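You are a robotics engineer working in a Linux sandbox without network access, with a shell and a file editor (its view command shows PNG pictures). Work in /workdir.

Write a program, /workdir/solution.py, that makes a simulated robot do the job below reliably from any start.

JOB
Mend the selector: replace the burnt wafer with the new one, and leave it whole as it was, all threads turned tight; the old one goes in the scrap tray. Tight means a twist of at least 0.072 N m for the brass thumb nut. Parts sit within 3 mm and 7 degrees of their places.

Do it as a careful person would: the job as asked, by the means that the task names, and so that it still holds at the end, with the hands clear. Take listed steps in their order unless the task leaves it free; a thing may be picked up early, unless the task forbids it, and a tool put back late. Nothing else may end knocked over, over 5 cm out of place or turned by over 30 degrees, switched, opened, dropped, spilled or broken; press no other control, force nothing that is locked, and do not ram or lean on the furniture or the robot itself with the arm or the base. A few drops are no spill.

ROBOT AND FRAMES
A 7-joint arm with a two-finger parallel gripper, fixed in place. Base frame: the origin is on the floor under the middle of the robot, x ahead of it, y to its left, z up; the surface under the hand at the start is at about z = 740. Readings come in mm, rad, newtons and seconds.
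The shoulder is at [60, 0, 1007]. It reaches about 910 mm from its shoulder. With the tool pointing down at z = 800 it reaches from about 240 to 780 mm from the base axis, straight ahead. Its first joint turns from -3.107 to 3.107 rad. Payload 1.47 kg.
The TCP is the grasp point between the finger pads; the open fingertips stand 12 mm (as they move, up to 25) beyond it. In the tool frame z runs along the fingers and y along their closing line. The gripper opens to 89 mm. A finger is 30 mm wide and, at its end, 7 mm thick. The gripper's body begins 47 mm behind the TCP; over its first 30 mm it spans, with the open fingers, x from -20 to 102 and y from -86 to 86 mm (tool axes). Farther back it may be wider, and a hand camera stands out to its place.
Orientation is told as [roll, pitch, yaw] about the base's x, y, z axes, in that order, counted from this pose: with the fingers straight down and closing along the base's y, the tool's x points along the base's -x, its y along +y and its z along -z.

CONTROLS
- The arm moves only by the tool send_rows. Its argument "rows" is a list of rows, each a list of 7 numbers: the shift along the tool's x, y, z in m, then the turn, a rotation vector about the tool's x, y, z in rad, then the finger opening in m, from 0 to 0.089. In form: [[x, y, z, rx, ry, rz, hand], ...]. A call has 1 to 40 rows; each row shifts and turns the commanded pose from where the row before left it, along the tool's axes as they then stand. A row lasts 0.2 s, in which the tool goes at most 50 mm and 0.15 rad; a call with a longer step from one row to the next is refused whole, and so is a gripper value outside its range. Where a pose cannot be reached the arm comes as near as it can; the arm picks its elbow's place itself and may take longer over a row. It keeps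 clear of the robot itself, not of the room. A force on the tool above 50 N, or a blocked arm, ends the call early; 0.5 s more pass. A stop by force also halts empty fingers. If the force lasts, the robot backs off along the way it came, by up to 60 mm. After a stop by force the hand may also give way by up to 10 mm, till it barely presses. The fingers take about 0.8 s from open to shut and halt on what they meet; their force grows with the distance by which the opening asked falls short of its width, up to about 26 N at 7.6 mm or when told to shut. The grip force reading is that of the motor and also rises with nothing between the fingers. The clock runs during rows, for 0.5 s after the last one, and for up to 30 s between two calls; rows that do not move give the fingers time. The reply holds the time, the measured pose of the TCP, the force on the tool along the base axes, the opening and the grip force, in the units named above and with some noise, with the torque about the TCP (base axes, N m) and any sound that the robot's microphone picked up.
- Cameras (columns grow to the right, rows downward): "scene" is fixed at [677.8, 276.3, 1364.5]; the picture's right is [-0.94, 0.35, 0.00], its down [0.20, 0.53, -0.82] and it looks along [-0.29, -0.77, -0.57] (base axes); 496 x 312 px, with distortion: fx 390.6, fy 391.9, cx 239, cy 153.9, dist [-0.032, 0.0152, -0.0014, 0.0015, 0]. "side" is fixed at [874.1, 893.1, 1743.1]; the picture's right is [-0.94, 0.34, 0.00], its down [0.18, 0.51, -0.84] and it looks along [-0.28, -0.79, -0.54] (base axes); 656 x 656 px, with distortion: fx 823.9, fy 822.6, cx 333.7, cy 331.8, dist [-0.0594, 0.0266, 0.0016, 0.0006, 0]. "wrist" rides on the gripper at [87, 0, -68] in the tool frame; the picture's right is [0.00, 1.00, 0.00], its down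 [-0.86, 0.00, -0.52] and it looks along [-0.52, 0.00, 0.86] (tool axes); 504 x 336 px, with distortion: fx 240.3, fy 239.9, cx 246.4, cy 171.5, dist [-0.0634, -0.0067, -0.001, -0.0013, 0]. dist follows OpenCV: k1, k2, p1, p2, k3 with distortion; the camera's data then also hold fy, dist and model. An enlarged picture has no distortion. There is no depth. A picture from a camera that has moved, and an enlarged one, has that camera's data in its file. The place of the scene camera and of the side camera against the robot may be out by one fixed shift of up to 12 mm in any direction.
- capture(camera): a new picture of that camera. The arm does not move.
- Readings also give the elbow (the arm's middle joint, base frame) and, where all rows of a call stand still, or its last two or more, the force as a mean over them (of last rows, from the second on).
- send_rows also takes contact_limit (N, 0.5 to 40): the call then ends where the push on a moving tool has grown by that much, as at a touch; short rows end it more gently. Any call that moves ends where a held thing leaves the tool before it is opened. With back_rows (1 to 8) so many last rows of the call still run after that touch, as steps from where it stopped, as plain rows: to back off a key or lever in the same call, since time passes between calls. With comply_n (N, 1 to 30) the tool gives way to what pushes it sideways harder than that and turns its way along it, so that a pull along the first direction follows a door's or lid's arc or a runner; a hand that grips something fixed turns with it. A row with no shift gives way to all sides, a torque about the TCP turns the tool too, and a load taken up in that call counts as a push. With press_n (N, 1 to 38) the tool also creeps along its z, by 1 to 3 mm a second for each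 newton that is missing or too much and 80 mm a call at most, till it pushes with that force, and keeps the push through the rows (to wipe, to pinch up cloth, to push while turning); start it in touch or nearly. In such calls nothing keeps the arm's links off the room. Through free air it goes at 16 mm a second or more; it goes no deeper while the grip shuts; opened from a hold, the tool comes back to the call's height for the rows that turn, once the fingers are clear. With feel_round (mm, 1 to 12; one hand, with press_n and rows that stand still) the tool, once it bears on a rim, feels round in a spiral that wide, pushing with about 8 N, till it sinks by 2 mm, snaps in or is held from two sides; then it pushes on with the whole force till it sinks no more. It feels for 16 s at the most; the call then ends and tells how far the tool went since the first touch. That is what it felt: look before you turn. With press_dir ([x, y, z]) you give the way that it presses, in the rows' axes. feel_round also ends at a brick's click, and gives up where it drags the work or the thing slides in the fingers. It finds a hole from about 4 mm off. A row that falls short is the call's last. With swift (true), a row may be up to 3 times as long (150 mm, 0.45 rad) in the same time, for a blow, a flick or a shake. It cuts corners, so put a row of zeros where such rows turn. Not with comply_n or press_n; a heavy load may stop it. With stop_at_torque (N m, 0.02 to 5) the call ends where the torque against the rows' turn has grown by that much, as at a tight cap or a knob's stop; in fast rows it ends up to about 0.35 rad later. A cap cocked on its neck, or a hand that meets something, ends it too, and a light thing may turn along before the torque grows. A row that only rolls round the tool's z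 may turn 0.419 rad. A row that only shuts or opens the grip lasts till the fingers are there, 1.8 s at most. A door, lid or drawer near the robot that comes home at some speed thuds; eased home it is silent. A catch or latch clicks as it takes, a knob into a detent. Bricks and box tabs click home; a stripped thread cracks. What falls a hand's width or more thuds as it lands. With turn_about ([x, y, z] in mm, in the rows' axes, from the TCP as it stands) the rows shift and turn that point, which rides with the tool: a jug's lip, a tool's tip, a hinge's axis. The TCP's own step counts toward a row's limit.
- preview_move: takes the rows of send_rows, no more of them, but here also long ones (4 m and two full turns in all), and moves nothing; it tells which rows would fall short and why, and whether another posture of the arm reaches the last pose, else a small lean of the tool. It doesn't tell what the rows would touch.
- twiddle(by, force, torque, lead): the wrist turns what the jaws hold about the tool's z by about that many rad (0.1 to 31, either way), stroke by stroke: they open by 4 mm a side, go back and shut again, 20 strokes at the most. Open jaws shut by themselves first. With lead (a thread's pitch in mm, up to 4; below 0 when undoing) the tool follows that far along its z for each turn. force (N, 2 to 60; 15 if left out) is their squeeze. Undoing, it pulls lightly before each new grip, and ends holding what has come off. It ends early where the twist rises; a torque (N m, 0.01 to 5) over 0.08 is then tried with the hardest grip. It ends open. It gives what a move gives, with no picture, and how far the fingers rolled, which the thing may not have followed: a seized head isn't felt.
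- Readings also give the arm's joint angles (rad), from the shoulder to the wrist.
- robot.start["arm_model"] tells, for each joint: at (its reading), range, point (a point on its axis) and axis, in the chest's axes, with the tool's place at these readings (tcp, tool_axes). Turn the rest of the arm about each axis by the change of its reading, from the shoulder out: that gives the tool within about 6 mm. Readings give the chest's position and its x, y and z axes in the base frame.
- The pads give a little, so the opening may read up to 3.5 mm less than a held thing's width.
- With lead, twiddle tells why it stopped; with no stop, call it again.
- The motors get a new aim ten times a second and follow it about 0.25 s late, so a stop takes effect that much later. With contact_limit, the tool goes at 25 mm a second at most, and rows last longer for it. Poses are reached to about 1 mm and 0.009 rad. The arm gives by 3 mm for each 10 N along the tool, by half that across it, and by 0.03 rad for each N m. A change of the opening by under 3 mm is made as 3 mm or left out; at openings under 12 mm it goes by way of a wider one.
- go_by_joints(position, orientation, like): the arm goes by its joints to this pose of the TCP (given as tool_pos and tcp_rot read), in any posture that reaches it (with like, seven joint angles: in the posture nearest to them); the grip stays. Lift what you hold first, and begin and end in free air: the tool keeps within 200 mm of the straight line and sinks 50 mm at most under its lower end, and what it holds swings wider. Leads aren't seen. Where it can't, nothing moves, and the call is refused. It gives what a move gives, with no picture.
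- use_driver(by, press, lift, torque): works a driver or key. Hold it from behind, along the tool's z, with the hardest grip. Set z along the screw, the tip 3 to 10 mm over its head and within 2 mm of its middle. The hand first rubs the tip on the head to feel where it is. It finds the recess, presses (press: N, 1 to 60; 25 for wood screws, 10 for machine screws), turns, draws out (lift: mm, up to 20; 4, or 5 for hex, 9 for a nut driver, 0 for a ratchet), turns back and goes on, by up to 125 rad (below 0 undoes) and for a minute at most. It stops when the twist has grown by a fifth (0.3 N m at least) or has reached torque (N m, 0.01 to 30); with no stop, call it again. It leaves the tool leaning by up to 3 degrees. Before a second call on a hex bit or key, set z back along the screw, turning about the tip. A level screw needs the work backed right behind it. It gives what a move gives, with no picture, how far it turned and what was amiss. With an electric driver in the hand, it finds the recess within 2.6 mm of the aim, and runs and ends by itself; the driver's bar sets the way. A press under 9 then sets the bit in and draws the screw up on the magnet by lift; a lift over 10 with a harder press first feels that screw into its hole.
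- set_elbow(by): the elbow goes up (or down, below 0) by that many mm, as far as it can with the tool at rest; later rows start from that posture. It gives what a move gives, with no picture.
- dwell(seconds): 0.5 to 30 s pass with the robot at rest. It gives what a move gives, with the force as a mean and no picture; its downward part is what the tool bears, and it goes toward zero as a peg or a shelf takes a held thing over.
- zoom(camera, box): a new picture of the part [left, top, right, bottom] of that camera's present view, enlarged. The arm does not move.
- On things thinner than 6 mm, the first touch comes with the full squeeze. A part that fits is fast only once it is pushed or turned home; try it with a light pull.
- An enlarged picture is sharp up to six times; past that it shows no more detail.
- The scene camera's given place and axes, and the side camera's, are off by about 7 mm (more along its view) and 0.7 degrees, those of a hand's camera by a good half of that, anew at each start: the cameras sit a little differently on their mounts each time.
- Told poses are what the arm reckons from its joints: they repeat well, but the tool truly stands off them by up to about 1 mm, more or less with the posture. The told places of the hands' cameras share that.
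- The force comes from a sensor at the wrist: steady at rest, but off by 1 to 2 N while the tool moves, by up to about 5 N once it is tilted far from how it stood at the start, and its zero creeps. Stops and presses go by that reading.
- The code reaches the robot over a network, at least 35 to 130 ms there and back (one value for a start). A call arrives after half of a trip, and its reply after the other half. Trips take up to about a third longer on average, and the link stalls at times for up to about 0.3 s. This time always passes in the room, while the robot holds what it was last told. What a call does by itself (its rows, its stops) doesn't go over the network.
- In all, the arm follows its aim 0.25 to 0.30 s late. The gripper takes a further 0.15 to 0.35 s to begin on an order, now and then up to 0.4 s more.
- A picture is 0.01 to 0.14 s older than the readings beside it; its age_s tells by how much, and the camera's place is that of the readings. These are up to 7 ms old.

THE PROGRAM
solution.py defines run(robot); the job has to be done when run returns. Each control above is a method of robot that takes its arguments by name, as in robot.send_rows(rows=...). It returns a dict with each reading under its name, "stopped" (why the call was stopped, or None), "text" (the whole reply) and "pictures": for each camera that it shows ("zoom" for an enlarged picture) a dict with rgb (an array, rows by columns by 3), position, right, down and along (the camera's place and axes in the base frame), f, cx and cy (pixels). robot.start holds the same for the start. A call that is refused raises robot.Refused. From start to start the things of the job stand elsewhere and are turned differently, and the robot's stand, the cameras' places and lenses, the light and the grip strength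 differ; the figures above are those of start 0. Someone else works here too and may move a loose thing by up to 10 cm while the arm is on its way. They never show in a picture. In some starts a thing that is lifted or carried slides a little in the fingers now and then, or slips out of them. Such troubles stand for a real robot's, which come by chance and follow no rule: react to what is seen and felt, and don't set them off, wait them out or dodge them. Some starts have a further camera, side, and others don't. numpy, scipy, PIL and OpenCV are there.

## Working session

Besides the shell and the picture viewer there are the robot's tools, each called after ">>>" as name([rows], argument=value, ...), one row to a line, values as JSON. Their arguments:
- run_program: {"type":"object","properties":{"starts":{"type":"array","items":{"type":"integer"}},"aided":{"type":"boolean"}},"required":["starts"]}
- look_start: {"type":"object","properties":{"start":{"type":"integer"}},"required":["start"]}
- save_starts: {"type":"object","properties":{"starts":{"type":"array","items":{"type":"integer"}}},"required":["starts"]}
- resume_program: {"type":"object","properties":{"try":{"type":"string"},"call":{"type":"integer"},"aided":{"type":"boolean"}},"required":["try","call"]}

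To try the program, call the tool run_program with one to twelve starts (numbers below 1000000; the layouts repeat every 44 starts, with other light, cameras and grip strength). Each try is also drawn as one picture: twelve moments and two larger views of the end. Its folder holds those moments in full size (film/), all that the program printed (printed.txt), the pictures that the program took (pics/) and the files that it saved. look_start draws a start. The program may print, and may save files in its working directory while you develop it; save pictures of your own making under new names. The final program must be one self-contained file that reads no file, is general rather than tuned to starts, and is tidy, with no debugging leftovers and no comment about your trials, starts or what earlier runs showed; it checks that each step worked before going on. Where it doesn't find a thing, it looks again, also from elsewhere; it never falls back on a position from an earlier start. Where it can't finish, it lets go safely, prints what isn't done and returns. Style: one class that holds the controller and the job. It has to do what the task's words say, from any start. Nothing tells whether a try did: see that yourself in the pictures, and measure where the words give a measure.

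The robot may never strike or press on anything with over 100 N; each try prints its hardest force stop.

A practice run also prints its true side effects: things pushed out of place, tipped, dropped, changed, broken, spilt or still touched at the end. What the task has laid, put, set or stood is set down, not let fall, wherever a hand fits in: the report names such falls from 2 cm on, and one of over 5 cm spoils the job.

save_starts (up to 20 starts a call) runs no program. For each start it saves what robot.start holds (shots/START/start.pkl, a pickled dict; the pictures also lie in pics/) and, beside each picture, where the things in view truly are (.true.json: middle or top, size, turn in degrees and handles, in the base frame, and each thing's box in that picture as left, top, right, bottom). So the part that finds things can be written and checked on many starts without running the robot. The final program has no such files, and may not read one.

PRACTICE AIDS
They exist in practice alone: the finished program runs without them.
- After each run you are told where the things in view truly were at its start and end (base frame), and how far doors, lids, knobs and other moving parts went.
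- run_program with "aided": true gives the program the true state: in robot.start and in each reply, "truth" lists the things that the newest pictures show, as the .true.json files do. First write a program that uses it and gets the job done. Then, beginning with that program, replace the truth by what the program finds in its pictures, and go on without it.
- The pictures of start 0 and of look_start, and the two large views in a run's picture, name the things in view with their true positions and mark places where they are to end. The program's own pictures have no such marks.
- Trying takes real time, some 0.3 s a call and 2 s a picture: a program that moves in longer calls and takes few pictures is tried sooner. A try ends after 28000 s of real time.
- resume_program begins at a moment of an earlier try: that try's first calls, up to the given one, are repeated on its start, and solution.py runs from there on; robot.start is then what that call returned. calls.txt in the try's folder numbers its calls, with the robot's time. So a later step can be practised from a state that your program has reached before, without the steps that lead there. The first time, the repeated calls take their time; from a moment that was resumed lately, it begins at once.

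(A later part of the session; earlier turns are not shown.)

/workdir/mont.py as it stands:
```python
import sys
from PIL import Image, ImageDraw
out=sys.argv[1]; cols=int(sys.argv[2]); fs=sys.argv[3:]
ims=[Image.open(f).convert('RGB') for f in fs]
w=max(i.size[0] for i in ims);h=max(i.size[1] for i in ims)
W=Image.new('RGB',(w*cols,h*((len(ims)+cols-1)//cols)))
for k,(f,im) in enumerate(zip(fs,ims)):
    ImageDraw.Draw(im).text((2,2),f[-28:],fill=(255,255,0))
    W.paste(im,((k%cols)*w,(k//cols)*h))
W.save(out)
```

```bash
cd /workdir && rm -f m1.png && python3 mont.py m1.png 3 runs/012_start0/pics/003_wrist.png runs/012_start0/pics/006_zoom.png runs/012_start0/pics/010_zoom.png runs/012_start0/pics/013_zoom.png runs/012_start0/pics/017_zoom.png runs/012_start0/pics/020_zoom.png runs/012_start0/pics/024_wrist.png runs/012_start0/pics/025_zoom.png runs/012_start0/pics/027_wrist.png && cat runs/012_start0/truth_1218.json | head -c 5000
```

```text
{"switch spacer": {"name": "switch spacer", "centre": [500.0, -455.0, 831.0], "size": [12.0, 12.0, 18.0], "yaw": -135.0, "tilt": 0, "foot_top_z": [822.0, 840.0]}, "green wafer": {"name": "green wafer", "centre": [477.0, -477.0, 795.0], "size": [80.0, 50.0, 6.0], "yaw": -135.0, "tilt": 0, "foot_top_z": [792.0, 798.0]}, "new wafer": {"name": "new wafer", "centre": [269.0, -551.0, 765.0], "size": [80.0, 50.0, 6.0], "yaw": -136.0, "tilt": 0, "foot_top_z": [762.0, 768.0]}, "scale plate": {"name": "scale plate", "centre": [477.0, -477.0, 842.0], "size": [92.0, 52.0, 5.0], "yaw": -135.0, "tilt": 0, "foot_top_z": [840.0, 845.0]}, "brass thumb nut": {"name": "brass thumb nut", "centre": [455.0, -500.0, 852.0], "size": [18.0, 18.0, 14.0], "yaw": -135.0, "tilt": 0, "foot_top_z": [845.0, 859.0]}, "selector knob": {"name": "selector knob",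 "centre": [477.0, -477.0, 858.0], "size": [27.0, 27.0, 20.0], "yaw": -135.0, "tilt": 0, "foot_top_z": [848.0, 868.0]}, "burnt wafer": {"name": "burnt wafer", "centre": [477.0, -477.0, 819.0], "size": [80.0, 50.0, 6.0], "yaw": -135.0, "tilt": 0, "foot_top_z": [816.0, 822.0]}, "scrap": {"name": "scrap", "top": [684.0, -359.0, 744.0], "size": [124.0, 144.0], "yaw": -155.0}, "parking board": {"name": "parking board", "centre": [339.0, -622.0, 751.0], "size": [150.0, 280.0, 22.0], "yaw": -136.0, "tilt": 0, "foot_top_z": [740.0, 762.0]}, "selector base": {"name": "selector base", "centre": [477.0, -477.0, 800.0], "size": [150.0, 110.0, 121.0], "yaw": -135.0, "tilt": 0, "foot_top_z": [740.0, 861.0]}, "scrap tray": {"name": "scrap tray", "centre": [684.0, -359.0, 752.0], "size": [130.0, 150.0, 25.0], "yaw": -155.0, "tilt": 0, "foot_top_z": [740.0, 765.0]}, "selector leaflet": {"name": "selector leaflet", "centre": [611.0, -788.0, 873.0], "size": [420.0, 193.0, 265.0], "yaw": -139.0, "tilt": 0, "foot_top_z": [740.0, 1005.0]}}
```

View /workdir/m1.png

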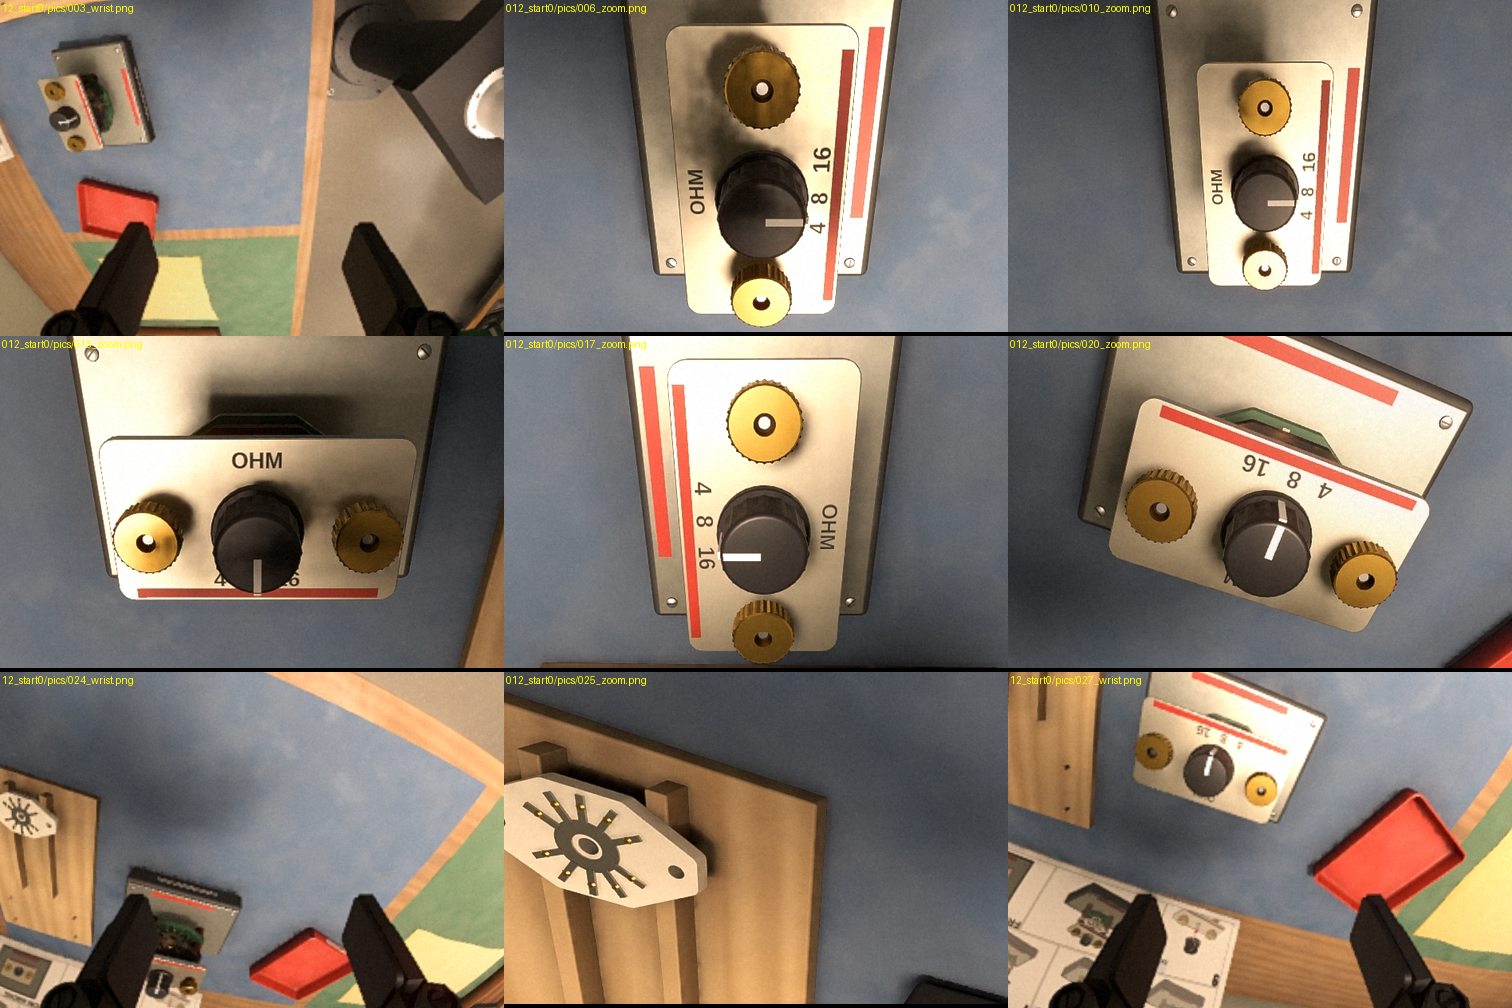

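```bash
cd /workdir && cat runs/012_start0/pics/005_wrist.json; echo; cat runs/012_start0/pics/006_zoom.json; echo; rm -f m1.png; python3 mont.py m1.png 4 $(for s in 5 25 34 36 16; do ls runs/012_start$s/pics/*zoom.png | sed -n '1p;3p;4p;6p'; done | head -16) && python3 -c "
from PIL import Image
im=Image.open('/workdir/m1.png'); print(im.size); im.resize((im.width*3//4,im.height*3//4)).save('/workdir/m1.png')"
```

```text
{"position": [436.2, -518.4, 997.3], "right": [-0.7049, 0.7093, -0.0], "down": [0.6042, 0.6005, 0.5238], "along": [0.3715, 0.3692, -0.8519], "f": 240.3, "cx": 246.4, "cy": 171.5, "fy": 239.9, "dist": [-0.0634, -0.0067, -0.001, -0.0013, 0], "model": "radial", "age_s": 0.049}
{"position": [436.2, -518.4, 997.4], "right": [-0.7049, 0.7093, -0.0003], "down": [0.6041, 0.6007, 0.5238], "along": [0.3717, 0.369, -0.8519], "f": 505.4, "cx": 250.9, "cy": 283.2, "age_s": 0.032}
(2016, 1328)
```

View /workdir/m1.png

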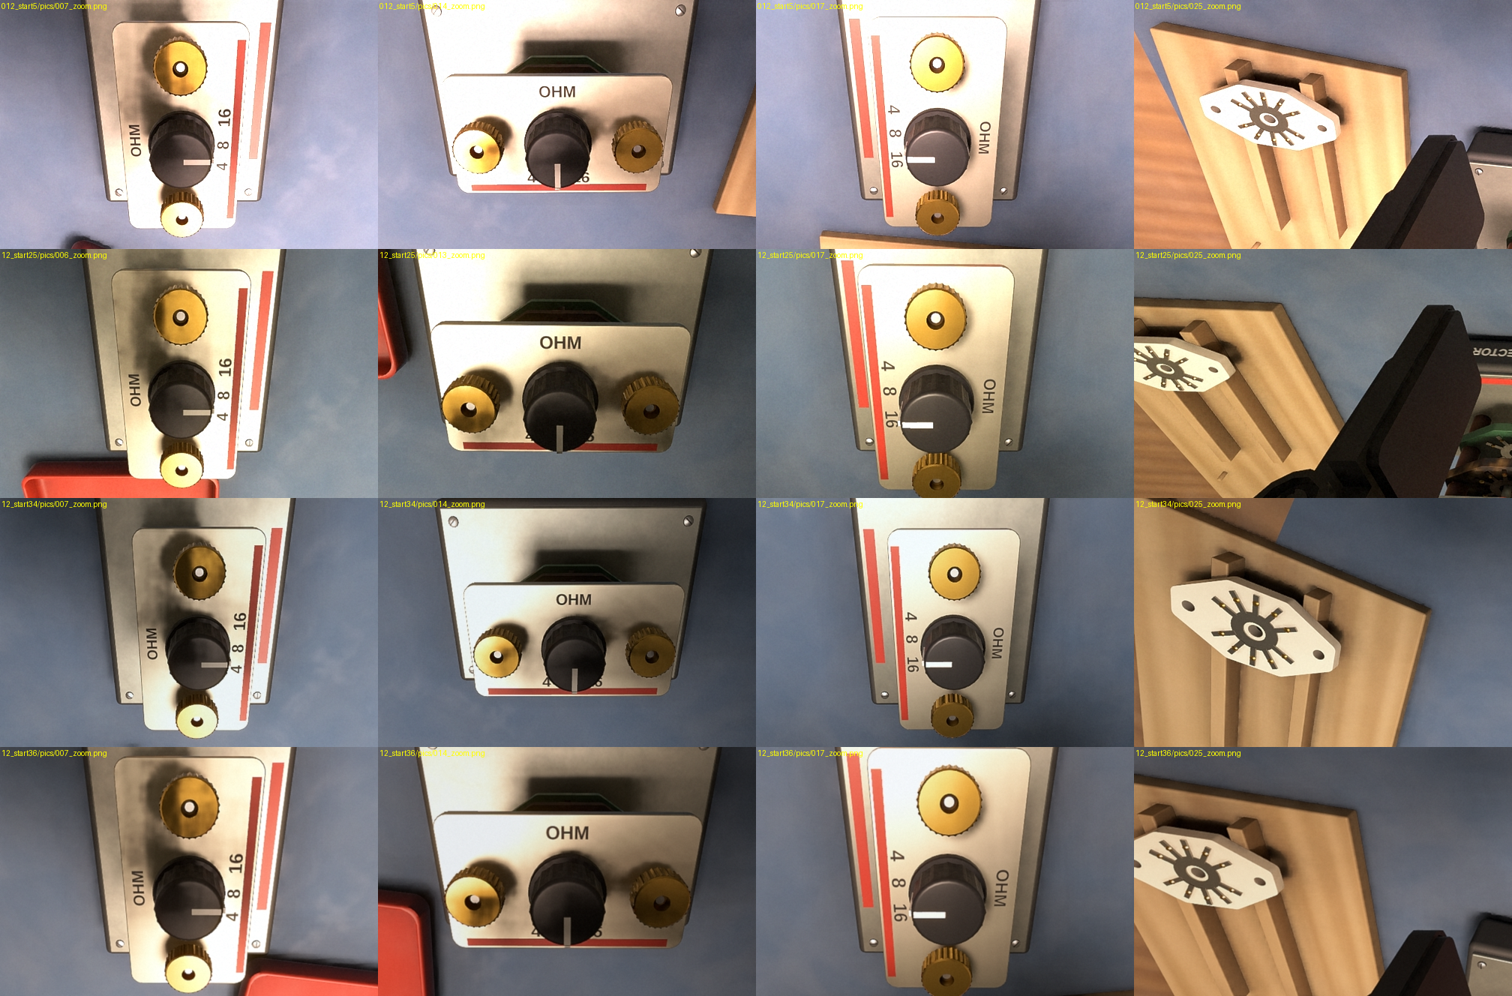

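```bash
mkdir -p /workdir/dev && cd /workdir/dev && cat > geo.py <<'EOF'
import math

import cv2
import numpy as np
from scipy.spatial.transform import Rotation

UP = np.array([0.0, 0.0, 1.0])
FLIP = np.diag([1.0, -1.0, -1.0, 1.0])


# ---------------------------------------------------------------- poses (4 x 4, mm)

def pose(place=(0, 0, 0), turn=(0, 0, 0)):
    """A pose from a place and a rotation vector."""
    result = np.eye(4)
    result[:3, :3] = Rotation.from_rotvec(turn).as_matrix()
    result[:3, 3] = place
    return result


def level(x, y, z, yaw):
    return pose((x, y, z), (0, 0, yaw))


def shifted(frame, by):
    """The pose moved along the base's axes."""
    return pose(by) @ frame


def yaw_of(frame):
    return math.atan2(frame[1, 0], frame[0, 0])


def turn_of(frame):
    return Rotation.from_matrix(frame[:3, :3]).as_rotvec()


def carried(frame, points):
    return points @ frame[:3, :3].T + frame[:3, 3]


def wrap(angle):
    return (angle + math.pi) % (2 * math.pi) - math.pi


inverse = np.linalg.inv
norm = np.linalg.norm


# ---------------------------------------------------------------- shapes

def circle(radius, x=0.0, y=0.0):
    angles = np.linspace(0, 2 * math.pi, 32, endpoint=False)
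    return np.stack([x + radius * np.cos(angles), y + radius * np.sin(angles)], 1)


def box(width, depth, x=0.0, y=0.0, corner=0.0):
    points = []
    for quarter, (sx, sy) in enumerate(((1, 1), (-1, 1), (-1, -1), (1, -1))):
        for angle in (quarter + np.linspace(0, 1, 4 if corner else 1)) * math.pi / 2:
            points.append((x + sx * (width / 2 - corner) + corner * math.cos(angle),
                           y + sy * (depth / 2 - corner) + corner * math.sin(angle)))
    return np.array(points)


def line(outline, z, spacing=2.0):
    """A closed flat outline, as points and tangents."""
    points, tangents = [], []
    for a, b in zip(outline, np.roll(outline, -1, 0)):
        count = max(1, round(norm(b - a) / spacing))
        for share in (np.arange(count) + 0.5) / count:
            points.append([*(a + share * (b - a)), z])
            tangents.append([*((b - a) / norm(b - a)), 0.0])
    return {"edges": [np.hstack([points, tangents])]}


def block(outline, bottom, top):
    """A convex prism that hides what lies behind it, as half spaces."""
    sides = np.roll(outline, -1, 0) - outline
    normals = np.stack([sides[:, 1], -sides[:, 0]], 1) / norm(sides, axis=1)[:, None]
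    walls = np.column_stack([normals, np.zeros(len(normals)), -(normals * outline).sum(1)])
    return {"solids": [np.vstack([walls, [0, 0, 1, -top], [0, 0, -1, bottom]])]}


def prism(outline, bottom, top):
    return shape(block(outline, bottom, top), line(outline, top), line(outline, bottom, 4.0))


def drum(radius, bottom, top, x=0.0, y=0.0):
    return shape(prism(circle(radius, x, y), bottom, top), {"drums": [(x, y, radius, bottom, top)]})


def shape(*pieces):
    return {key: [item for piece in pieces for item in piece.get(key, [])]
            for key in ("edges", "solids", "drums")}


def placed(piece, x, y, z):
    """The shape moved within its frame."""
    by = np.array([x, y, z], float)
    return {"edges": [edges + [*by, 0, 0, 0] for edges in piece["edges"]],
            "solids": solids_at(piece, pose(by)),
            "drums": [(a + x, b + y, r, low + z, high + z) for a, b, r, low, high in piece["drums"]]}


def solids_at(piece, frame):
    return [planes @ inverse(frame) for planes in piece["solids"]]


def hidden(points, eye, solids):
    """Which points the solids hide from the eye."""
    result = np.zeros(len(points), bool)
    for planes in solids:
        near = planes[:, :3] @ eye + planes[:, 3] + 0.2
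        slope = points @ planes[:, :3].T + planes[:, 3] + 0.2 - near
        cut = -near / np.where(abs(slope) < 1e-9, 1e-9, slope)
        enter = np.where(slope < 0, cut, 0).max(1)
        leave = np.where(slope >= 0, cut, 1).min(1)
        result |= enter < np.minimum(leave, 1)
    return result


# ---------------------------------------------------------------- pictures

def project(view, points):
    local = carried(inverse(view["pose"]), np.asarray(points, float))
    depth = np.maximum(local[..., 2], 1.0)
    x, y = local[..., 0] / depth, local[..., 1] / depth
    if "dist" in view:
        k1, k2, p1, p2, k3 = view["dist"]
        r2 = np.minimum(x * x + y * y, 2.5)
        gain = 1 + r2 * (k1 + r2 * (k2 + r2 * k3))
        x, y = (x * gain + 2 * p1 * x * y + p2 * (r2 + 2 * x * x),
                y * gain + p1 * (r2 + 2 * y * y) + 2 * p2 * x * y)
    return np.stack([view["cx"] + view["f"] * x, view["cy"] + view.get("fy", view["f"]) * y], -1)


def lookup(image, pixels):
    flat = pixels.reshape(-1, 2).astype(np.float32)
    grid = np.pad(flat, ((0, -len(flat) % 512), (0, 0))).reshape(-1, 512, 2)
    values = cv2.remap(image, grid, None, cv2.INTER_LINEAR)
    return values.reshape(-1, *image.shape[2:])[:len(flat)].reshape(pixels.shape[:-1] + image.shape[2:])


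def in_picture(view, pixels, margin=3):
    height, width = view["rgb"].shape[:2]
    return ((pixels > margin) & (pixels < (width - 1 - margin, height - 1 - margin))).all(-1)


def edge_strength(view, pixels, normals, blur):
    """How strongly the colour changes along the normals, less the change across them."""
    if ("slopes", blur) not in view:
        smooth = cv2.GaussianBlur(view["rgb"].astype(np.float32), (0, 0), blur)
        dx = cv2.Sobel(smooth, cv2.CV_32F, 1, 0) * blur / 8
        dy = cv2.Sobel(smooth, cv2.CV_32F, 0, 1) * blur / 8
        view["slopes", blur] = np.dstack([(dx * dx).sum(2), (dx * dy).sum(2), (dy * dy).sum(2)])
    xx, xy, yy = np.moveaxis(lookup(view["slopes", blur], pixels), -1, 0)
    nx, ny = normals[..., 0], normals[..., 1]
    along = np.maximum(xx * nx * nx + 2 * xy * nx * ny + yy * ny * ny, 0)
    return np.maximum(np.sqrt(along) - np.sqrt(np.maximum(xx + yy - along, 0)), 0)


def visible_edges(view, piece, frame):
    """The edge points that show in the view (in the shape's frame) and their normals in the picture."""
    eye = carried(inverse(frame), view["pose"][:3, 3])
    edges = list(piece["edges"])
    for x, y, radius, bottom, top in piece["drums"]:
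        distance = math.hypot(eye[0] - x, eye[1] - y)
        if distance > 3 * radius:
            for side in (1, -1):
                angle = math.atan2(eye[1] - y, eye[0] - x) + side * math.acos(radius / distance)
                edges.append(np.array([[x + radius * math.cos(angle), y + radius * math.sin(angle), z, 0, 0, 1]
                                       for z in np.arange(bottom + 0.75, top, 1.5)]))
    edges = np.vstack(edges)
    points = edges[:, :3]
    pixels = project(view, carried(frame, points))
    tangents = project(view, carried(frame, points + 0.1 * edges[:, 3:])) - pixels
    normals = tangents[:, ::-1] * (1, -1) / (norm(tangents, axis=1)[:, None] + 1e-9)
    keep = in_picture(view, pixels) & ~hidden(points, eye, piece["solids"])
    keep &= ~hidden(carried(frame, points), view["pose"][:3, 3], view["screens"])
    return points[keep], normals[keep]


def pixels_per_mm(view, frame):
    return view["f"] / max(carried(inverse(view["pose"]), frame[:3, 3])[2], 20.0)


def match_edges(view, piece, frame, reach):
    """For each visible edge point, the picture's edge within reach (pixels) and a weight."""
    points, normals = visible_edges(view, piece, frame)
    if len(points) == 0:
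        return points, normals, normals, np.zeros(0)
    pixels = project(view, carried(frame, points))
    steps = np.arange(-reach, reach + 0.1, 0.5)
    strength = edge_strength(view, pixels[:, None] + steps[:, None] * normals[:, None], normals[:, None], 1.0)
    left, middle, right = strength[:, :-2], strength[:, 1:-1], strength[:, 2:]
    merit = np.sqrt(middle) * ((middle >= left) & (middle > right)) * np.exp(-(steps[1:-1] / reach) ** 2)
    best = np.arange(len(points)), merit.argmax(1)
    bend = np.maximum(2 * middle[best] - left[best] - right[best], 1e-6)
    offset = steps[1:-1][best[1]] + 0.25 * np.clip((right[best] - left[best]) / bend, -1, 1)
    weights = (merit[best] > 0) * middle[best] ** 2 / (middle[best] ** 2 + 25)
    return points, normals, pixels + offset[:, None] * normals, weights


def solve(misses, weights, spread, start, tolerance):
    """Robust least squares: the values that make misses(values) small, held near zero by their spread."""
    values, spread = np.array(start, float), np.array(spread, float)
    free = np.flatnonzero(spread)
    for _ in range(4):
        now = misses(values)
        slopes = np.stack([(misses(values + 1e-4 * np.eye(len(values))[k]) - now) / 1e-4 for k in free], 1)
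        trust = weights / (1 + (now / tolerance) ** 2) ** 2
        prior = spread[free] ** -2.0
        values[free] -= np.linalg.solve(slopes.T @ (slopes * trust[:, None]) + np.diag(prior),
                                        slopes.T @ (trust * now) + prior * values[free])
    return values


def edge_misses(view, frame, matches):
    points, normals, pixels, _ = matches
    return ((project(view, carried(frame, points)) - pixels) * normals).sum(1)


def refine(views, piece, frame, spread, reach=1.5):
    """The pose near frame that fits the edges best, and the share of them that it explains.

    spread gives the doubt in the shape's x, y, z and its turns about them; reach is in mm."""
    values = np.zeros(6)

    def moved(by):
        return frame @ pose(by[:3], by[3:])

    widest = max(3.0, reach * pixels_per_mm(views[0], frame))
    for width in (widest, max(3.0, widest / 2), 3.0, 2.5):
        matches = [match_edges(view, piece, moved(values), round(2 * width) / 2) for view in views]
        weights = np.concatenate([match[3] for match in matches])
        if len(weights) < 12:
            return frame, 0.0

        def misses(by):
            return np.concatenate([edge_misses(view, moved(by), match) for view, match in zip(views, matches)])

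        values = solve(misses, weights, spread, values, width / 2)
    return moved(values), float(np.mean(weights * (abs(misses(values)) < 1.2)))


def sweep(view, piece, frame, span, turns=(0.0,), step=1.0, axes=((1, 0, 0), (0, 1, 0))):
    """The best of all poses on a grid round frame: shifts up to span along two axes, and turns about z."""
    blur = max(1.0, round(1.2 * step * pixels_per_mm(view, frame)) / 2)
    ticks = np.arange(-span, span + step / 2, step)
    shifts = np.stack(np.meshgrid(ticks, ticks), -1).reshape(-1, 2) @ np.array(axes, float)
    best, best_score = frame, 0.0
    for turn in turns:
        turned = frame @ level(0, 0, 0, turn)
        points, normals = visible_edges(view, piece, turned)
        if len(points) < 12:
            continue
        every = 1 + len(points) // 250
        pixels = project(view, carried(turned, points[::every]) + shifts[:, None])
        strength = edge_strength(view, pixels, normals[::every], blur)
        scores = (strength / (strength + 6)).mean(1)
        if scores.max() > best_score:
            best, best_score = shifted(turned, shifts[scores.argmax()]), scores.max()
    return best
EOF
cat > offl.py <<'EOF'
import json,glob,sys
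from PIL import Image
from geo import *
def load(f,fix=np.eye(4)):
    c=json.load(open(f[:-4]+'.json'))
    T=np.eye(4); T[:3,:3]=Rotation.from_matrix(np.array([c['right'],c['down'],c['along']]).T).as_matrix(); T[:3,3]=c['position']
    c['told']=T; c['pose']=T@fix; c['screens']=[]
    c['rgb']=np.array(Image.open(f).convert('RGB')); return c
def draw(view,items,k=2):
    im=cv2.resize(view['rgb'],None,fx=k,fy=k,interpolation=cv2.INTER_CUBIC)
    for piece,frame in items:
        P,N=visible_edges(view,piece,frame)
        for u in project(view,carried(frame,P)):
            cv2.circle(im,(int(round(((u[0]+.5)*k-.5)*8)),int(round(((u[1]+.5)*k-.5)*8))),8,(0,255,0),-1,cv2.LINE_AA,3)
    return im
def save(ims,cols,f='/workdir/m1.png'):
    h=max(i.shape[0] for i in ims); w=max(i.shape[1] for i in ims)
    out=np.zeros((h*((len(ims)+cols-1)//cols),w*cols,3),np.uint8)
    for n,i in enumerate(ims): out[n//cols*h:n//cols*h+i.shape[0],n%cols*w:n%cols*w+i.shape[1]]=i
    Image.fromarray(out).save(f)
def ortho(v,frame,w,h,s):
    X,Y=np.meshgrid((np.arange(int(w*s))-w*s/2)/s,-(np.arange(int(h*s))-h*s/2)/s)
    uv=project(v,carried(frame,np.stack([X,Y,0*X],-1))).astype(np.float32)
    return cv2.remap(v['rgb'],uv,None,cv2.INTER_CUBIC)
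def grid(im,s,step=10):
    im=im.copy(); h,w=im.shape[:2]
    for k in range(-20,21):
        x=int(w/2+k*step*s); y=int(h/2+k*step*s)
        col=(0,255,255) if k==0 else (0,200,0)
        if 0<=x<w: im[::4,x]=col
        if 0<=y<h: im[y,::4]=col
    return im
EOF
cat > t1.py <<'EOF'
from offl import *
top=shape(prism(box(92,52,corner=5),100,105),line(circle(9.2,32),119),line(circle(9.2,-32),119),line(circle(2.6,32),119),line(circle(2.6,-32),119),block(circle(9.2,32),105,119),block(circle(9.2,-32),105,119),block(circle(13,0),105,128),line(circle(11.5),128))
for s in (0,5,25,34,36,16):
    d=f'../runs/012_start{s}'; T=json.load(open(glob.glob(d+'/truth*.json')[0]))['selector base']
    F=level(*T['centre'][:2],740,math.radians(T['yaw']))
    vs=[load(f) for f in sorted(glob.glob(d+'/pics/*zoom.png'))[:5]]
    print(s,T['centre'],T['yaw'],[v['f'] for v in vs][:1],json.load(open(d+'/pics/000_wrist.json'))['f'])
    fr=[]
    for v in vs:
        g=sweep(v,top,F,7,np.radians([-2,0,2]))
        g,q=refine([v],top,g,[5,5,5,0.01,0.01,.05]); fr.append(g); print('  ',np.round(g[:3,3],2),round(math.degrees(yaw_of(g)),2),round(q,2))
    if s==0:
        save([draw(vs[0],[(top,fr[0])])[:,200:840],grid(ortho(vs[2],fr[2]@pose((0,0,105)),110,70,8),8),grid(ortho(vs[1],fr[1]@pose((0,0,34)),170,130,5),5),grid(ortho(vs[4],fr[4]@pose((0,0,34)),170,130,5),5)],2)
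EOF
rm -f ../m1.png; time python3 t1.py
```

```text
0 [477.0, -477.0, 800.0] -135.0 [505.4] 240.3
   [ 479.75 -474.71  740.04] -135.01 0.56
   [ 478.62 -478.13  743.42] -134.99 0.73
   [ 477.3  -483.    742.82] -134.88 0.67
   [ 480.84 -481.38  739.9 ] -134.89 0.6
   [ 482.27 -475.04  740.86] -134.81 0.62
5 [477.0, -548.0, 800.0] -135.0 [502.6] 240.3
   [ 479.48 -548.91  737.91] -135.19 0.71
   [ 479.54 -547.84  737.36] -135.1 0.7
   [ 480.58 -545.23  738.58] -135.25 0.76
   [ 474.59 -544.43  738.61] -134.78 0.71
   [ 474.54 -548.96  737.71] -135.2 0.84
25 [442.0, -583.0, 800.0] -135.0 [501.9] 240.3
   [ 444.02 -585.29  739.68] -135.12 0.72
   [ 444.11 -583.12  738.47] -135.12 0.8
   [ 443.08 -579.61  738.78] -135.07 0.74
   [ 437.51 -579.48  739.73] -134.9 0.65
   [ 437.93 -585.66  738.2 ] -135.06 0.78
34 [575.0, 0.0, 800.0] -90.0 [501.4] 240.3
   [567.09   0.83 737.72] -90.26 0.63
   [569.49   3.71 735.42] -90.01 0.82
   [571.59  -4.27 736.31] -90.12 0.77
   [579.88  -4.58 736.4 ] -90.29 0.62
   [576.48   4.73 735.87] -90.1 0.86
36 [583.0, -442.0, 800.0] -135.0 [501.4] 240.3
   [ 581.23 -443.52  739.33] -135.4 0.39
   [ 581.52 -445.29  743.73] -135.32 0.63
   [ 587.29 -440.72  741.69] -133.34 0.28
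   [ 588.39 -443.1   737.1 ] -135.24 0.37
   [ 581.42 -444.67  741.07] -135.37 0.34
16 [513.0, -513.0, 800.0] -135.0 [505.4] 240.3
   [ 513.28 -508.48  737.23] -134.98 0.56
   [ 510.32 -508.24  734.9 ] -135.0 0.83
   [ 509.68 -516.62  737.54] -135.04 0.58
   [ 513.85 -517.3   736.07] -135.05 0.5
   [ 511.38 -510.8   740.23] -135.46 0.52
real	0m2.436s
user	0m2.403s
sys	0m0.148s
```

View /workdir/m1.png

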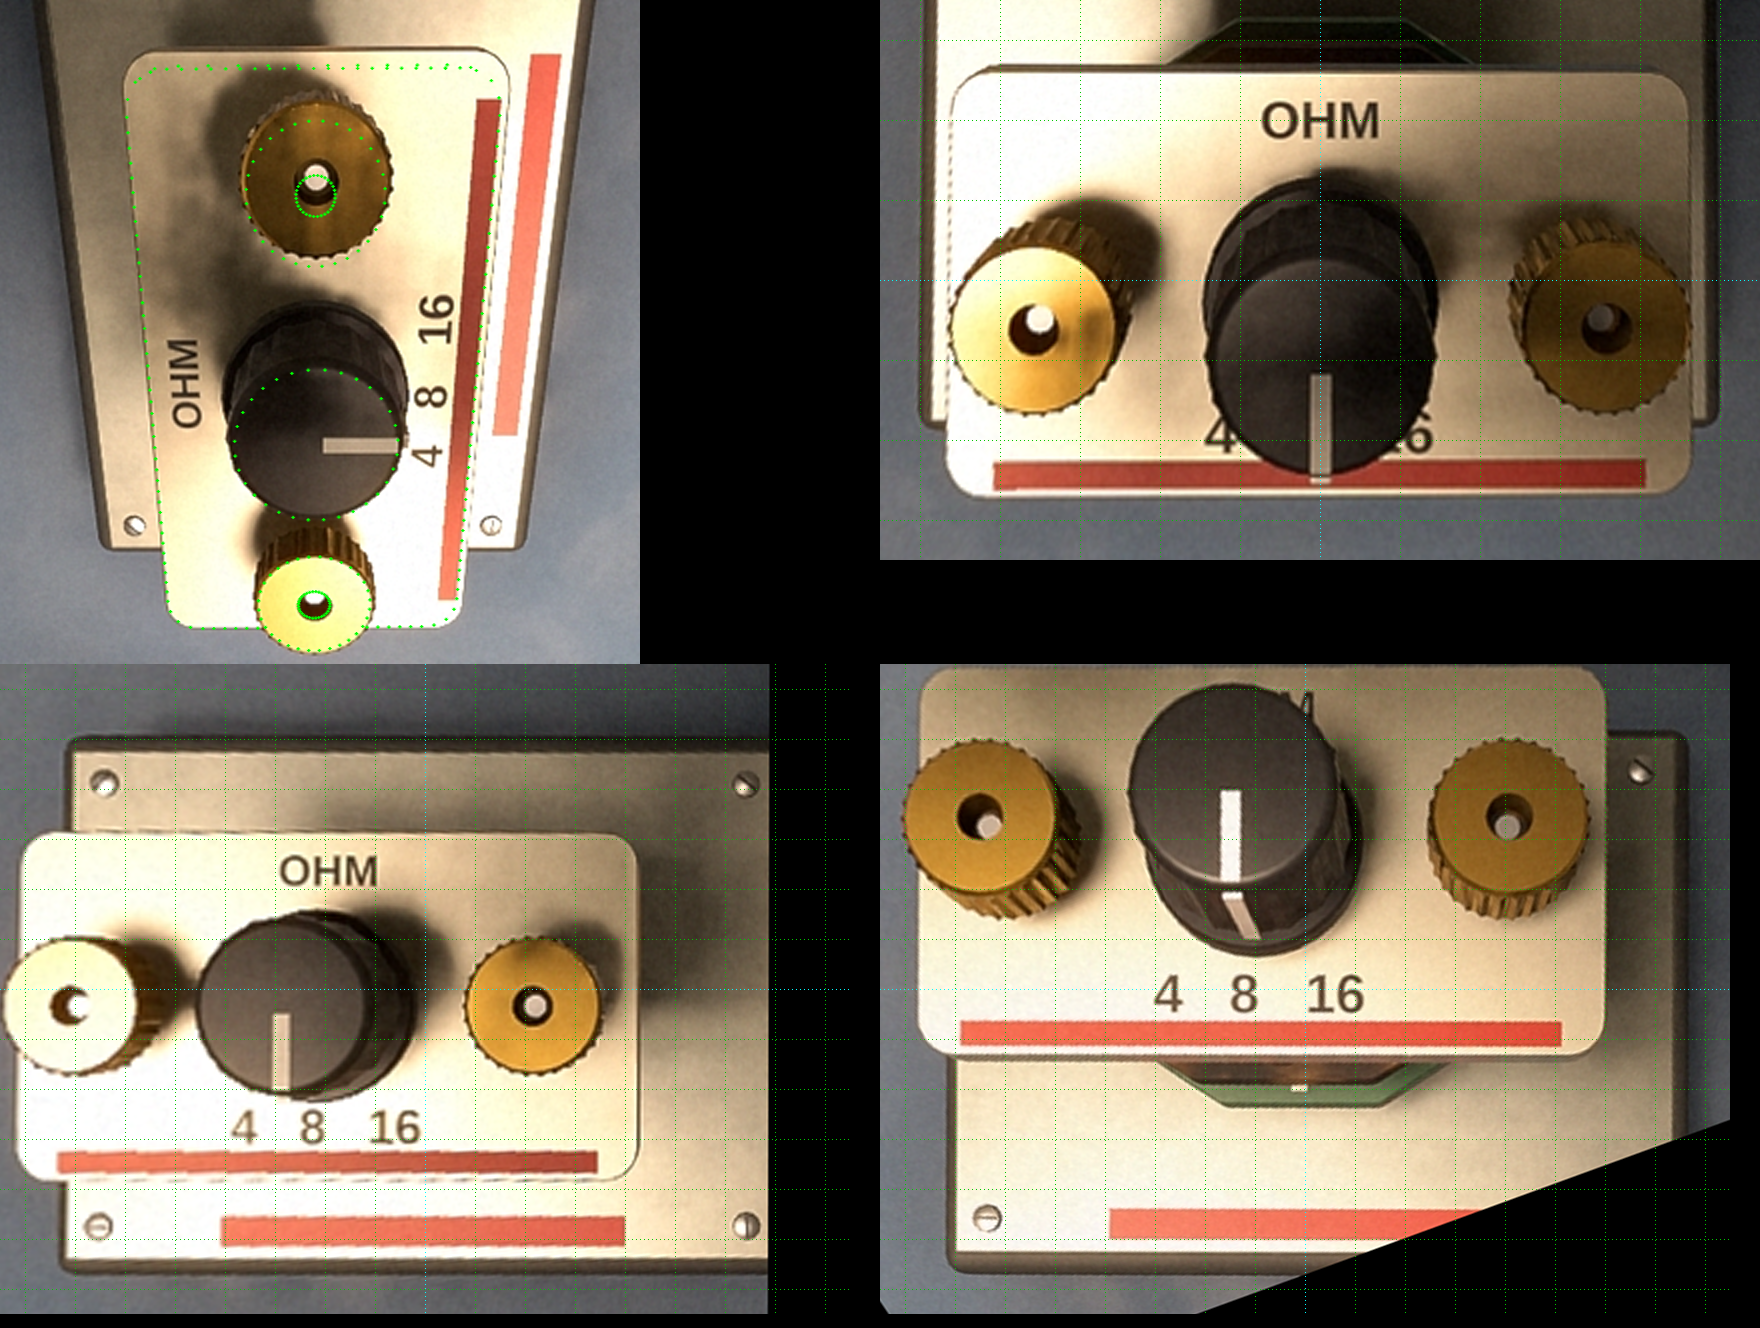

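```bash
cd /workdir/dev && python3 - <<'EOF'
s=open('geo.py').read()
i=s.index('def sweep(')
s=s[:i]+'''def sweep(view, piece, frames, span, step=1.0):
    """The pose that fits the edges best, of the given ones and their level shifts by up to span."""
    blur = max(1.0, round(1.2 * step * pixels_per_mm(view, frames[0])) / 2)
    ticks = np.arange(-span, span + step / 2, step)
    shifts = np.stack(np.meshgrid(ticks, ticks, 0.0), -1).reshape(-1, 3)
    best, best_score = frames[0], 0.0
    for frame in frames:
        points, normals = visible_edges(view, piece, frame)
        if len(points) < 12:
            continue
        every = 1 + len(points) // 250
        pixels = project(view, carried(frame, points[::every]) + shifts[:, None])
        strength = edge_strength(view, pixels, normals[::every], blur)
        scores = (strength / (strength + 6)).mean(1)
        if scores.max() > best_score:
            best, best_score = shifted(frame, shifts[scores.argmax()]), scores.max()
    return best


def variants(frame, degrees=(0,), rises=(0,)):
    return [frame @ level(0, 0, rise, math.radians(turn)) for turn in degrees for rise in rises]


def calibrate(views, piece, frames):
    """The camera's offset from its told place, and the one level pose of the shape, from fits to single views."""
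    matches = [match_edges(view, piece, frame, 3.0) for view, frame in zip(views, frames)]
    middle = level(*np.mean([frame[:2, 3] for frame in frames], 0), MAT_Z, yaw_of(frames[0]))

    def unpack(values):
        return pose(values[:3], values[3:6]), middle @ level(values[6], values[7], 0, values[8])

    def misses(values):
        offset, frame = unpack(values)
        return np.concatenate([
            edge_misses({**view, "pose": shifted(view["pose"], values[9 + 3 * k:12 + 3 * k]) @ offset}, frame, match)
            for k, (view, match) in enumerate(zip(views, matches))])

    weights = np.concatenate([match[3] for match in matches]) / 20
    spread = [4] * 3 + [0.01] * 3 + [10, 10, 0.1] + [0.15] * 3 * len(views)
    values = np.zeros(len(spread))
    for tolerance in (100.0, 3.0, 1.0):
        values = solve(misses, weights, spread, values, tolerance)
    return unpack(values)+(values[9:].reshape(-1,3),)
MAT_Z=740.
'''
open('geo.py','w').write(s)
EOF
cat > t2.py <<'EOF'
from offl import *
import pickle
np.set_printoptions(suppress=True,precision=2,linewidth=150)
feat=dict(plate=(line(box(92,52,corner=5),105),(0,0,105)),
 pstripe=(line(box(81,3.6,0,-23.2),105.2),(0,-23.2,105.2)),
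 lid=(line(box(144,104),34,4),(0,0,34)),
 body=(line(box(150,110,corner=3),32,4),(0,0,32)),
 bstripe=(line(box(80,6,0,-47),34.2),(0,-47,34.2)),
 nutR=(line(circle(9.2,32),119),(32,0,119)),nutL=(line(circle(9.2,-32),119),(-32,0,119)),
 holeR=(line(circle(2.9,32),119),(32,0,119)),holeL=(line(circle(2.9,-32),119),(-32,0,119)),
 knob=(line(circle(11.3),128),(0,0,128)),pointer=(line(box(2.4,11,0,-5.5),128.2,1),(0,-5.5,128.2)))
sol=shape(block(box(92,52,corner=5),100,105),block(circle(9.2,32),105,119),block(circle(9.2,-32),105,119),block(circle(13,0),108,111),block(circle(11.5,0),108,128),block(box(80,50,corner=18),52,82))
if len(sys.argv)>1: feat=pickle.load(open('feat.pkl','rb'))
top=shape(sol,*[f[0] for f in feat.values()])
allv=[];cal={}
for s in (0,5,25,34,36,16):
    d=f'../runs/012_start{s}'; T=json.load(open(glob.glob(d+'/truth*.json')[0]))['selector base']
    F=level(*T['centre'][:2],740,math.radians(T['yaw']))
    vs=[load(f) for f in sorted(glob.glob(d+'/pics/*zoom.png'))[:5]]
    fr=[];qs=[]
    for v in vs:
        g=sweep(v,top,variants(F,(-2,0,2),(-6,-3,0,3,6)),9)
        g,q=refine([v],top,g,[5,5,5,0.01,0.01,.05]); fr.append(g); qs.append(q)
    X,G,nu=calibrate(vs,top,fr); cal[s]=(X,G)
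    print(s,T['centre'],np.array(qs),G[:2,3],round(math.degrees(yaw_of(G)),2),'off',X[:3,3],np.degrees(turn_of(X)),'nu',abs(nu).max(0))
    for sub in ([0,2,3],[1,2,4]):
        X2,G2,_=calibrate([vs[i] for i in sub],top,[fr[i] for i in sub]); print('      ',G2[:2,3],round(math.degrees(yaw_of(G2)),2),'off',X2[:3,3],np.degrees(turn_of(X2)))
    for v,n in zip(vs,nu): v['pose']=shifted(v['pose'],n)@X; allv.append((v,G))
for k,(pc,c) in feat.items():
    c=np.array(c,float); ms=[match_edges(v,shape(sol,pc),G,4) for v,G in allv]
    half=abs(pc['edges'][0][:,:2]-c[:2]).max(0)
    def warp(P,p): return c+(P-c)*[1+p[3]/half[0],1+p[4]/half[1],1]+p[:3]
    def mis(p): return np.concatenate([edge_misses(v,G,(warp(m[0],p),)+m[1:]) for (v,G),m in zip(allv,ms) if len(m[0])])
    w=np.concatenate([m[3] for m in ms]); p=solve(mis,w,[2]*5,np.zeros(5),1.5); p=solve(mis,w,[2]*5,p,1.)
    print(k,'centre',c+p[:3],'size',2*(half+p[3:]),'med',np.median(abs(mis(p))).round(2))
    pc['edges'][0][:,:3]=warp(pc['edges'][0][:,:3],p); feat[k]=(pc,c+p[:3])
pickle.dump(feat,open('feat.pkl','wb')); pickle.dump(cal,open('cal.pkl','wb'))
EOF
python3 t2.py | tail -11; python3 t2.py 1 >/dev/null; time python3 t2.py 1
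```

```text
plate centre [ -0.    -0.03 104.95] size [92.   51.95] med 0.41
pstripe centre [  0.02 -23.2  105.08] size [80.58  3.29] med 0.3
lid centre [ 0.51 -0.06 33.79] size [143.26 102.55] med 1.31
body centre [-0.11  0.29 28.94] size [150.26 109.86] med 1.07
bstripe centre [  0.   -46.52  34.26] size [80.36  7.4 ] med 1.1
nutR centre [ 31.94  -0.   119.13] size [18.48 18.74] med 0.72
nutL centre [-31.98   0.07 119.35] size [18.24 18.05] med 0.45
holeR centre [ 32.22   0.08 118.92] size [5.6  5.63] med 0.39
holeL centre [-32.13   0.07 118.92] size [5.62 5.6 ] med 0.37
knob centre [ -0.09  -0.08 128.46] size [22.32 22.57] med 0.68
pointer centre [  0.04  -5.99 128.35] size [ 2.25 10.56] med 0.34
0 [477.0, -477.0, 800.0] [0.9  0.91 0.85 0.91 0.9 ] [ 477.79 -477.84] -134.98 off [-1.76 -0.85  3.34] [ 0.29 -0.24 -0.16] nu [0.04 0.04 0.03]
       [ 477.82 -477.82] -135.03 off [-1.72 -0.73  3.26] [ 0.33 -0.27 -0.13]
       [ 477.76 -477.86] -135.03 off [-1.71 -0.9   3.45] [ 0.29 -0.25 -0.13]
5 [477.0, -548.0, 800.0] [0.87 0.87 0.88 0.9  0.9 ] [ 477.19 -547.64] -135.09 off [ 2.35 -0.7  -3.01] [-0.25  0.15  0.04] nu [0.13 0.11 0.03]
       [ 477.17 -547.67] -135.07 off [ 2.29 -0.7  -3.03] [-0.24  0.16  0.05]
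       [ 477.34 -547.57] -135.07 off [ 2.45 -0.58 -2.74] [-0.23  0.16  0.01]
25 [442.0, -583.0, 800.0] [0.89 0.9  0.84 0.9  0.84] [ 441.15 -582.83] -134.97 off [ 3.7  -1.9  -3.06] [-0.24  0.08 -0.08] nu [0.06 0.15 0.03]
       [ 441.17 -582.79] -134.96 off [ 3.76 -1.69 -3.05] [-0.13  0.03 -0.09]
       [ 441.15 -582.9 ] -135.05 off [ 3.74 -1.73 -3.01] [-0.21  0.06 -0.01]
34 [575.0, 0.0, 800.0] [0.88 0.91 0.85 0.92 0.9 ] [575.07  -0.67] -90.14 off [-4.63 -0.88 -6.52] [0.25 0.08 0.13] nu [0.13 0.07 0.03]
       [575.02  -0.59] -90.16 off [-4.74 -0.52 -6.46] [0.36 0.09 0.15]
       [575.15  -0.77] -90.14 off [-4.39 -0.92 -6.58] [0.25 0.01 0.11]
36 [583.0, -442.0, 800.0] [0.9  0.9  0.57 0.88 0.72] [ 583.54 -442.43] -135.17 off [-0.94 -2.02  9.94] [-0.06 -0.02 -0.05] nu [0.09 0.06 0.03]
       [ 583.54 -442.35] -135.24 off [-0.91 -2.02  9.93] [-0.08 -0.06  0.01]
       [ 583.5 -442.4] -135.26 off [-0.8  -2.14  9.78] [-0.1  -0.04  0.02]
16 [513.0, -513.0, 800.0] [0.9  0.91 0.86 0.91 0.89] [ 512.93 -512.43] -135.04 off [-2.71  0.26 -6.  ] [-0.11 -0.06  0.02] nu [0.06 0.09 0.04]
       [ 512.94 -512.37] -135.04 off [-2.7   0.42 -5.94] [-0.07 -0.07  0.02]
       [ 512.94 -512.51] -135.05 off [-2.59  0.31 -6.12] [-0.11 -0.1   0.02]
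plate centre [ -0.01   0.03 104.93] size [92.12 51.93] med 0.37
pstripe centre [ -0.   -23.18 105.1 ] size [80.61  3.26] med 0.15
lid centre [ 1.19  0.06 33.16] size [144.5  101.53] med 0.22
body centre [-0.07  0.12 26.88] size [151.24 110.74] med 0.23
bstripe centre [ -0.04 -46.45  33.41] size [80.66  8.4 ] med 0.16
nutR centre [ 31.94   0.03 118.89] size [18.5  19.24] med 0.51
nutL centre [-32.05   0.15 119.31] size [18.24 17.96] med 0.37
holeR centre [ 32.26   0.1  119.  ] size [5.63 5.63] med 0.22
holeL centre [-32.16   0.11 118.98] size [5.63 5.59] med 0.28
knob centre [ -0.12  -0.05 128.55] size [22.37 22.51] med 0.6
pointer centre [  0.03  -5.94 128.41] size [ 2.28 10.41] med 0.23
real	0m4.947s
user	0m6.114s
sys	0m0.072s
```

```bash
cd /workdir/dev && cat > t3.py <<'EOF'
from offl import *
import pickle
cal=pickle.load(open('cal.pkl','rb'))
X,G=cal[16]; d='../runs/012_start16'
vs=[load(f,X) for f in sorted(glob.glob(d+'/pics/*zoom.png'))[:5]]
ims=[]
for i,(cx,cy) in ((1,(60,-40)),(4,(60,-40)),(4,(-55,-40)),(1,(-55,-40)),(2,(60,40)),(1,(60,40))):
    ims.append(grid(ortho(vs[i],G@pose((cx,cy,34)),50,40,10),10,5))
save(ims,3)
EOF
rm -f ../m1.png; python3 t3.py; ls ../runs/010_start0/pics | grep png | tr '\n' ' '; echo;  ls ../runs/009_start0/pics | grep png | tr '\n' ' '
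```

```text
058_wrist.png 059_zoom.png 060_side.png 061_zoom.png 088_side.png 091_wrist.png 092_zoom.png 093_zoom.png 099_wrist.png 100_zoom.png 101_zoom.png 104_wrist.png 105_zoom.png 106_zoom.png 107_side.png 114_side.png 117_wrist.png 118_zoom.png 119_zoom.png 125_wrist.png 126_zoom.png 127_zoom.png 130_wrist.png 131_zoom.png 132_zoom.png 145_wrist.png 146_zoom.png 147_zoom.png 150_wrist.png 151_zoom.png 152_zoom.png 159_side.png 166_wrist.png 167_zoom.png 168_zoom.png 171_wrist.png 172_zoom.png 173_zoom.png 180_side.png 182_wrist.png 183_zoom.png 184_zoom.png 
000_scene.png 000_side.png 000_wrist.png 002_wrist.png 003_zoom.png 004_zoom.png 008_wrist.png 009_zoom.png 010_zoom.png 021_wrist.png 022_zoom.png 023_zoom.png 024_side.png 032_side.png 034_wrist.png 035_zoom.png 036_zoom.png 041_side.png 042_wrist.png 043_zoom.png 044_zoom.png 047_side.png 048_wrist.png 049_zoom.png 050_zoom.png 053_side.png 054_wrist.png 055_zoom.png 056_zoom.png 
```

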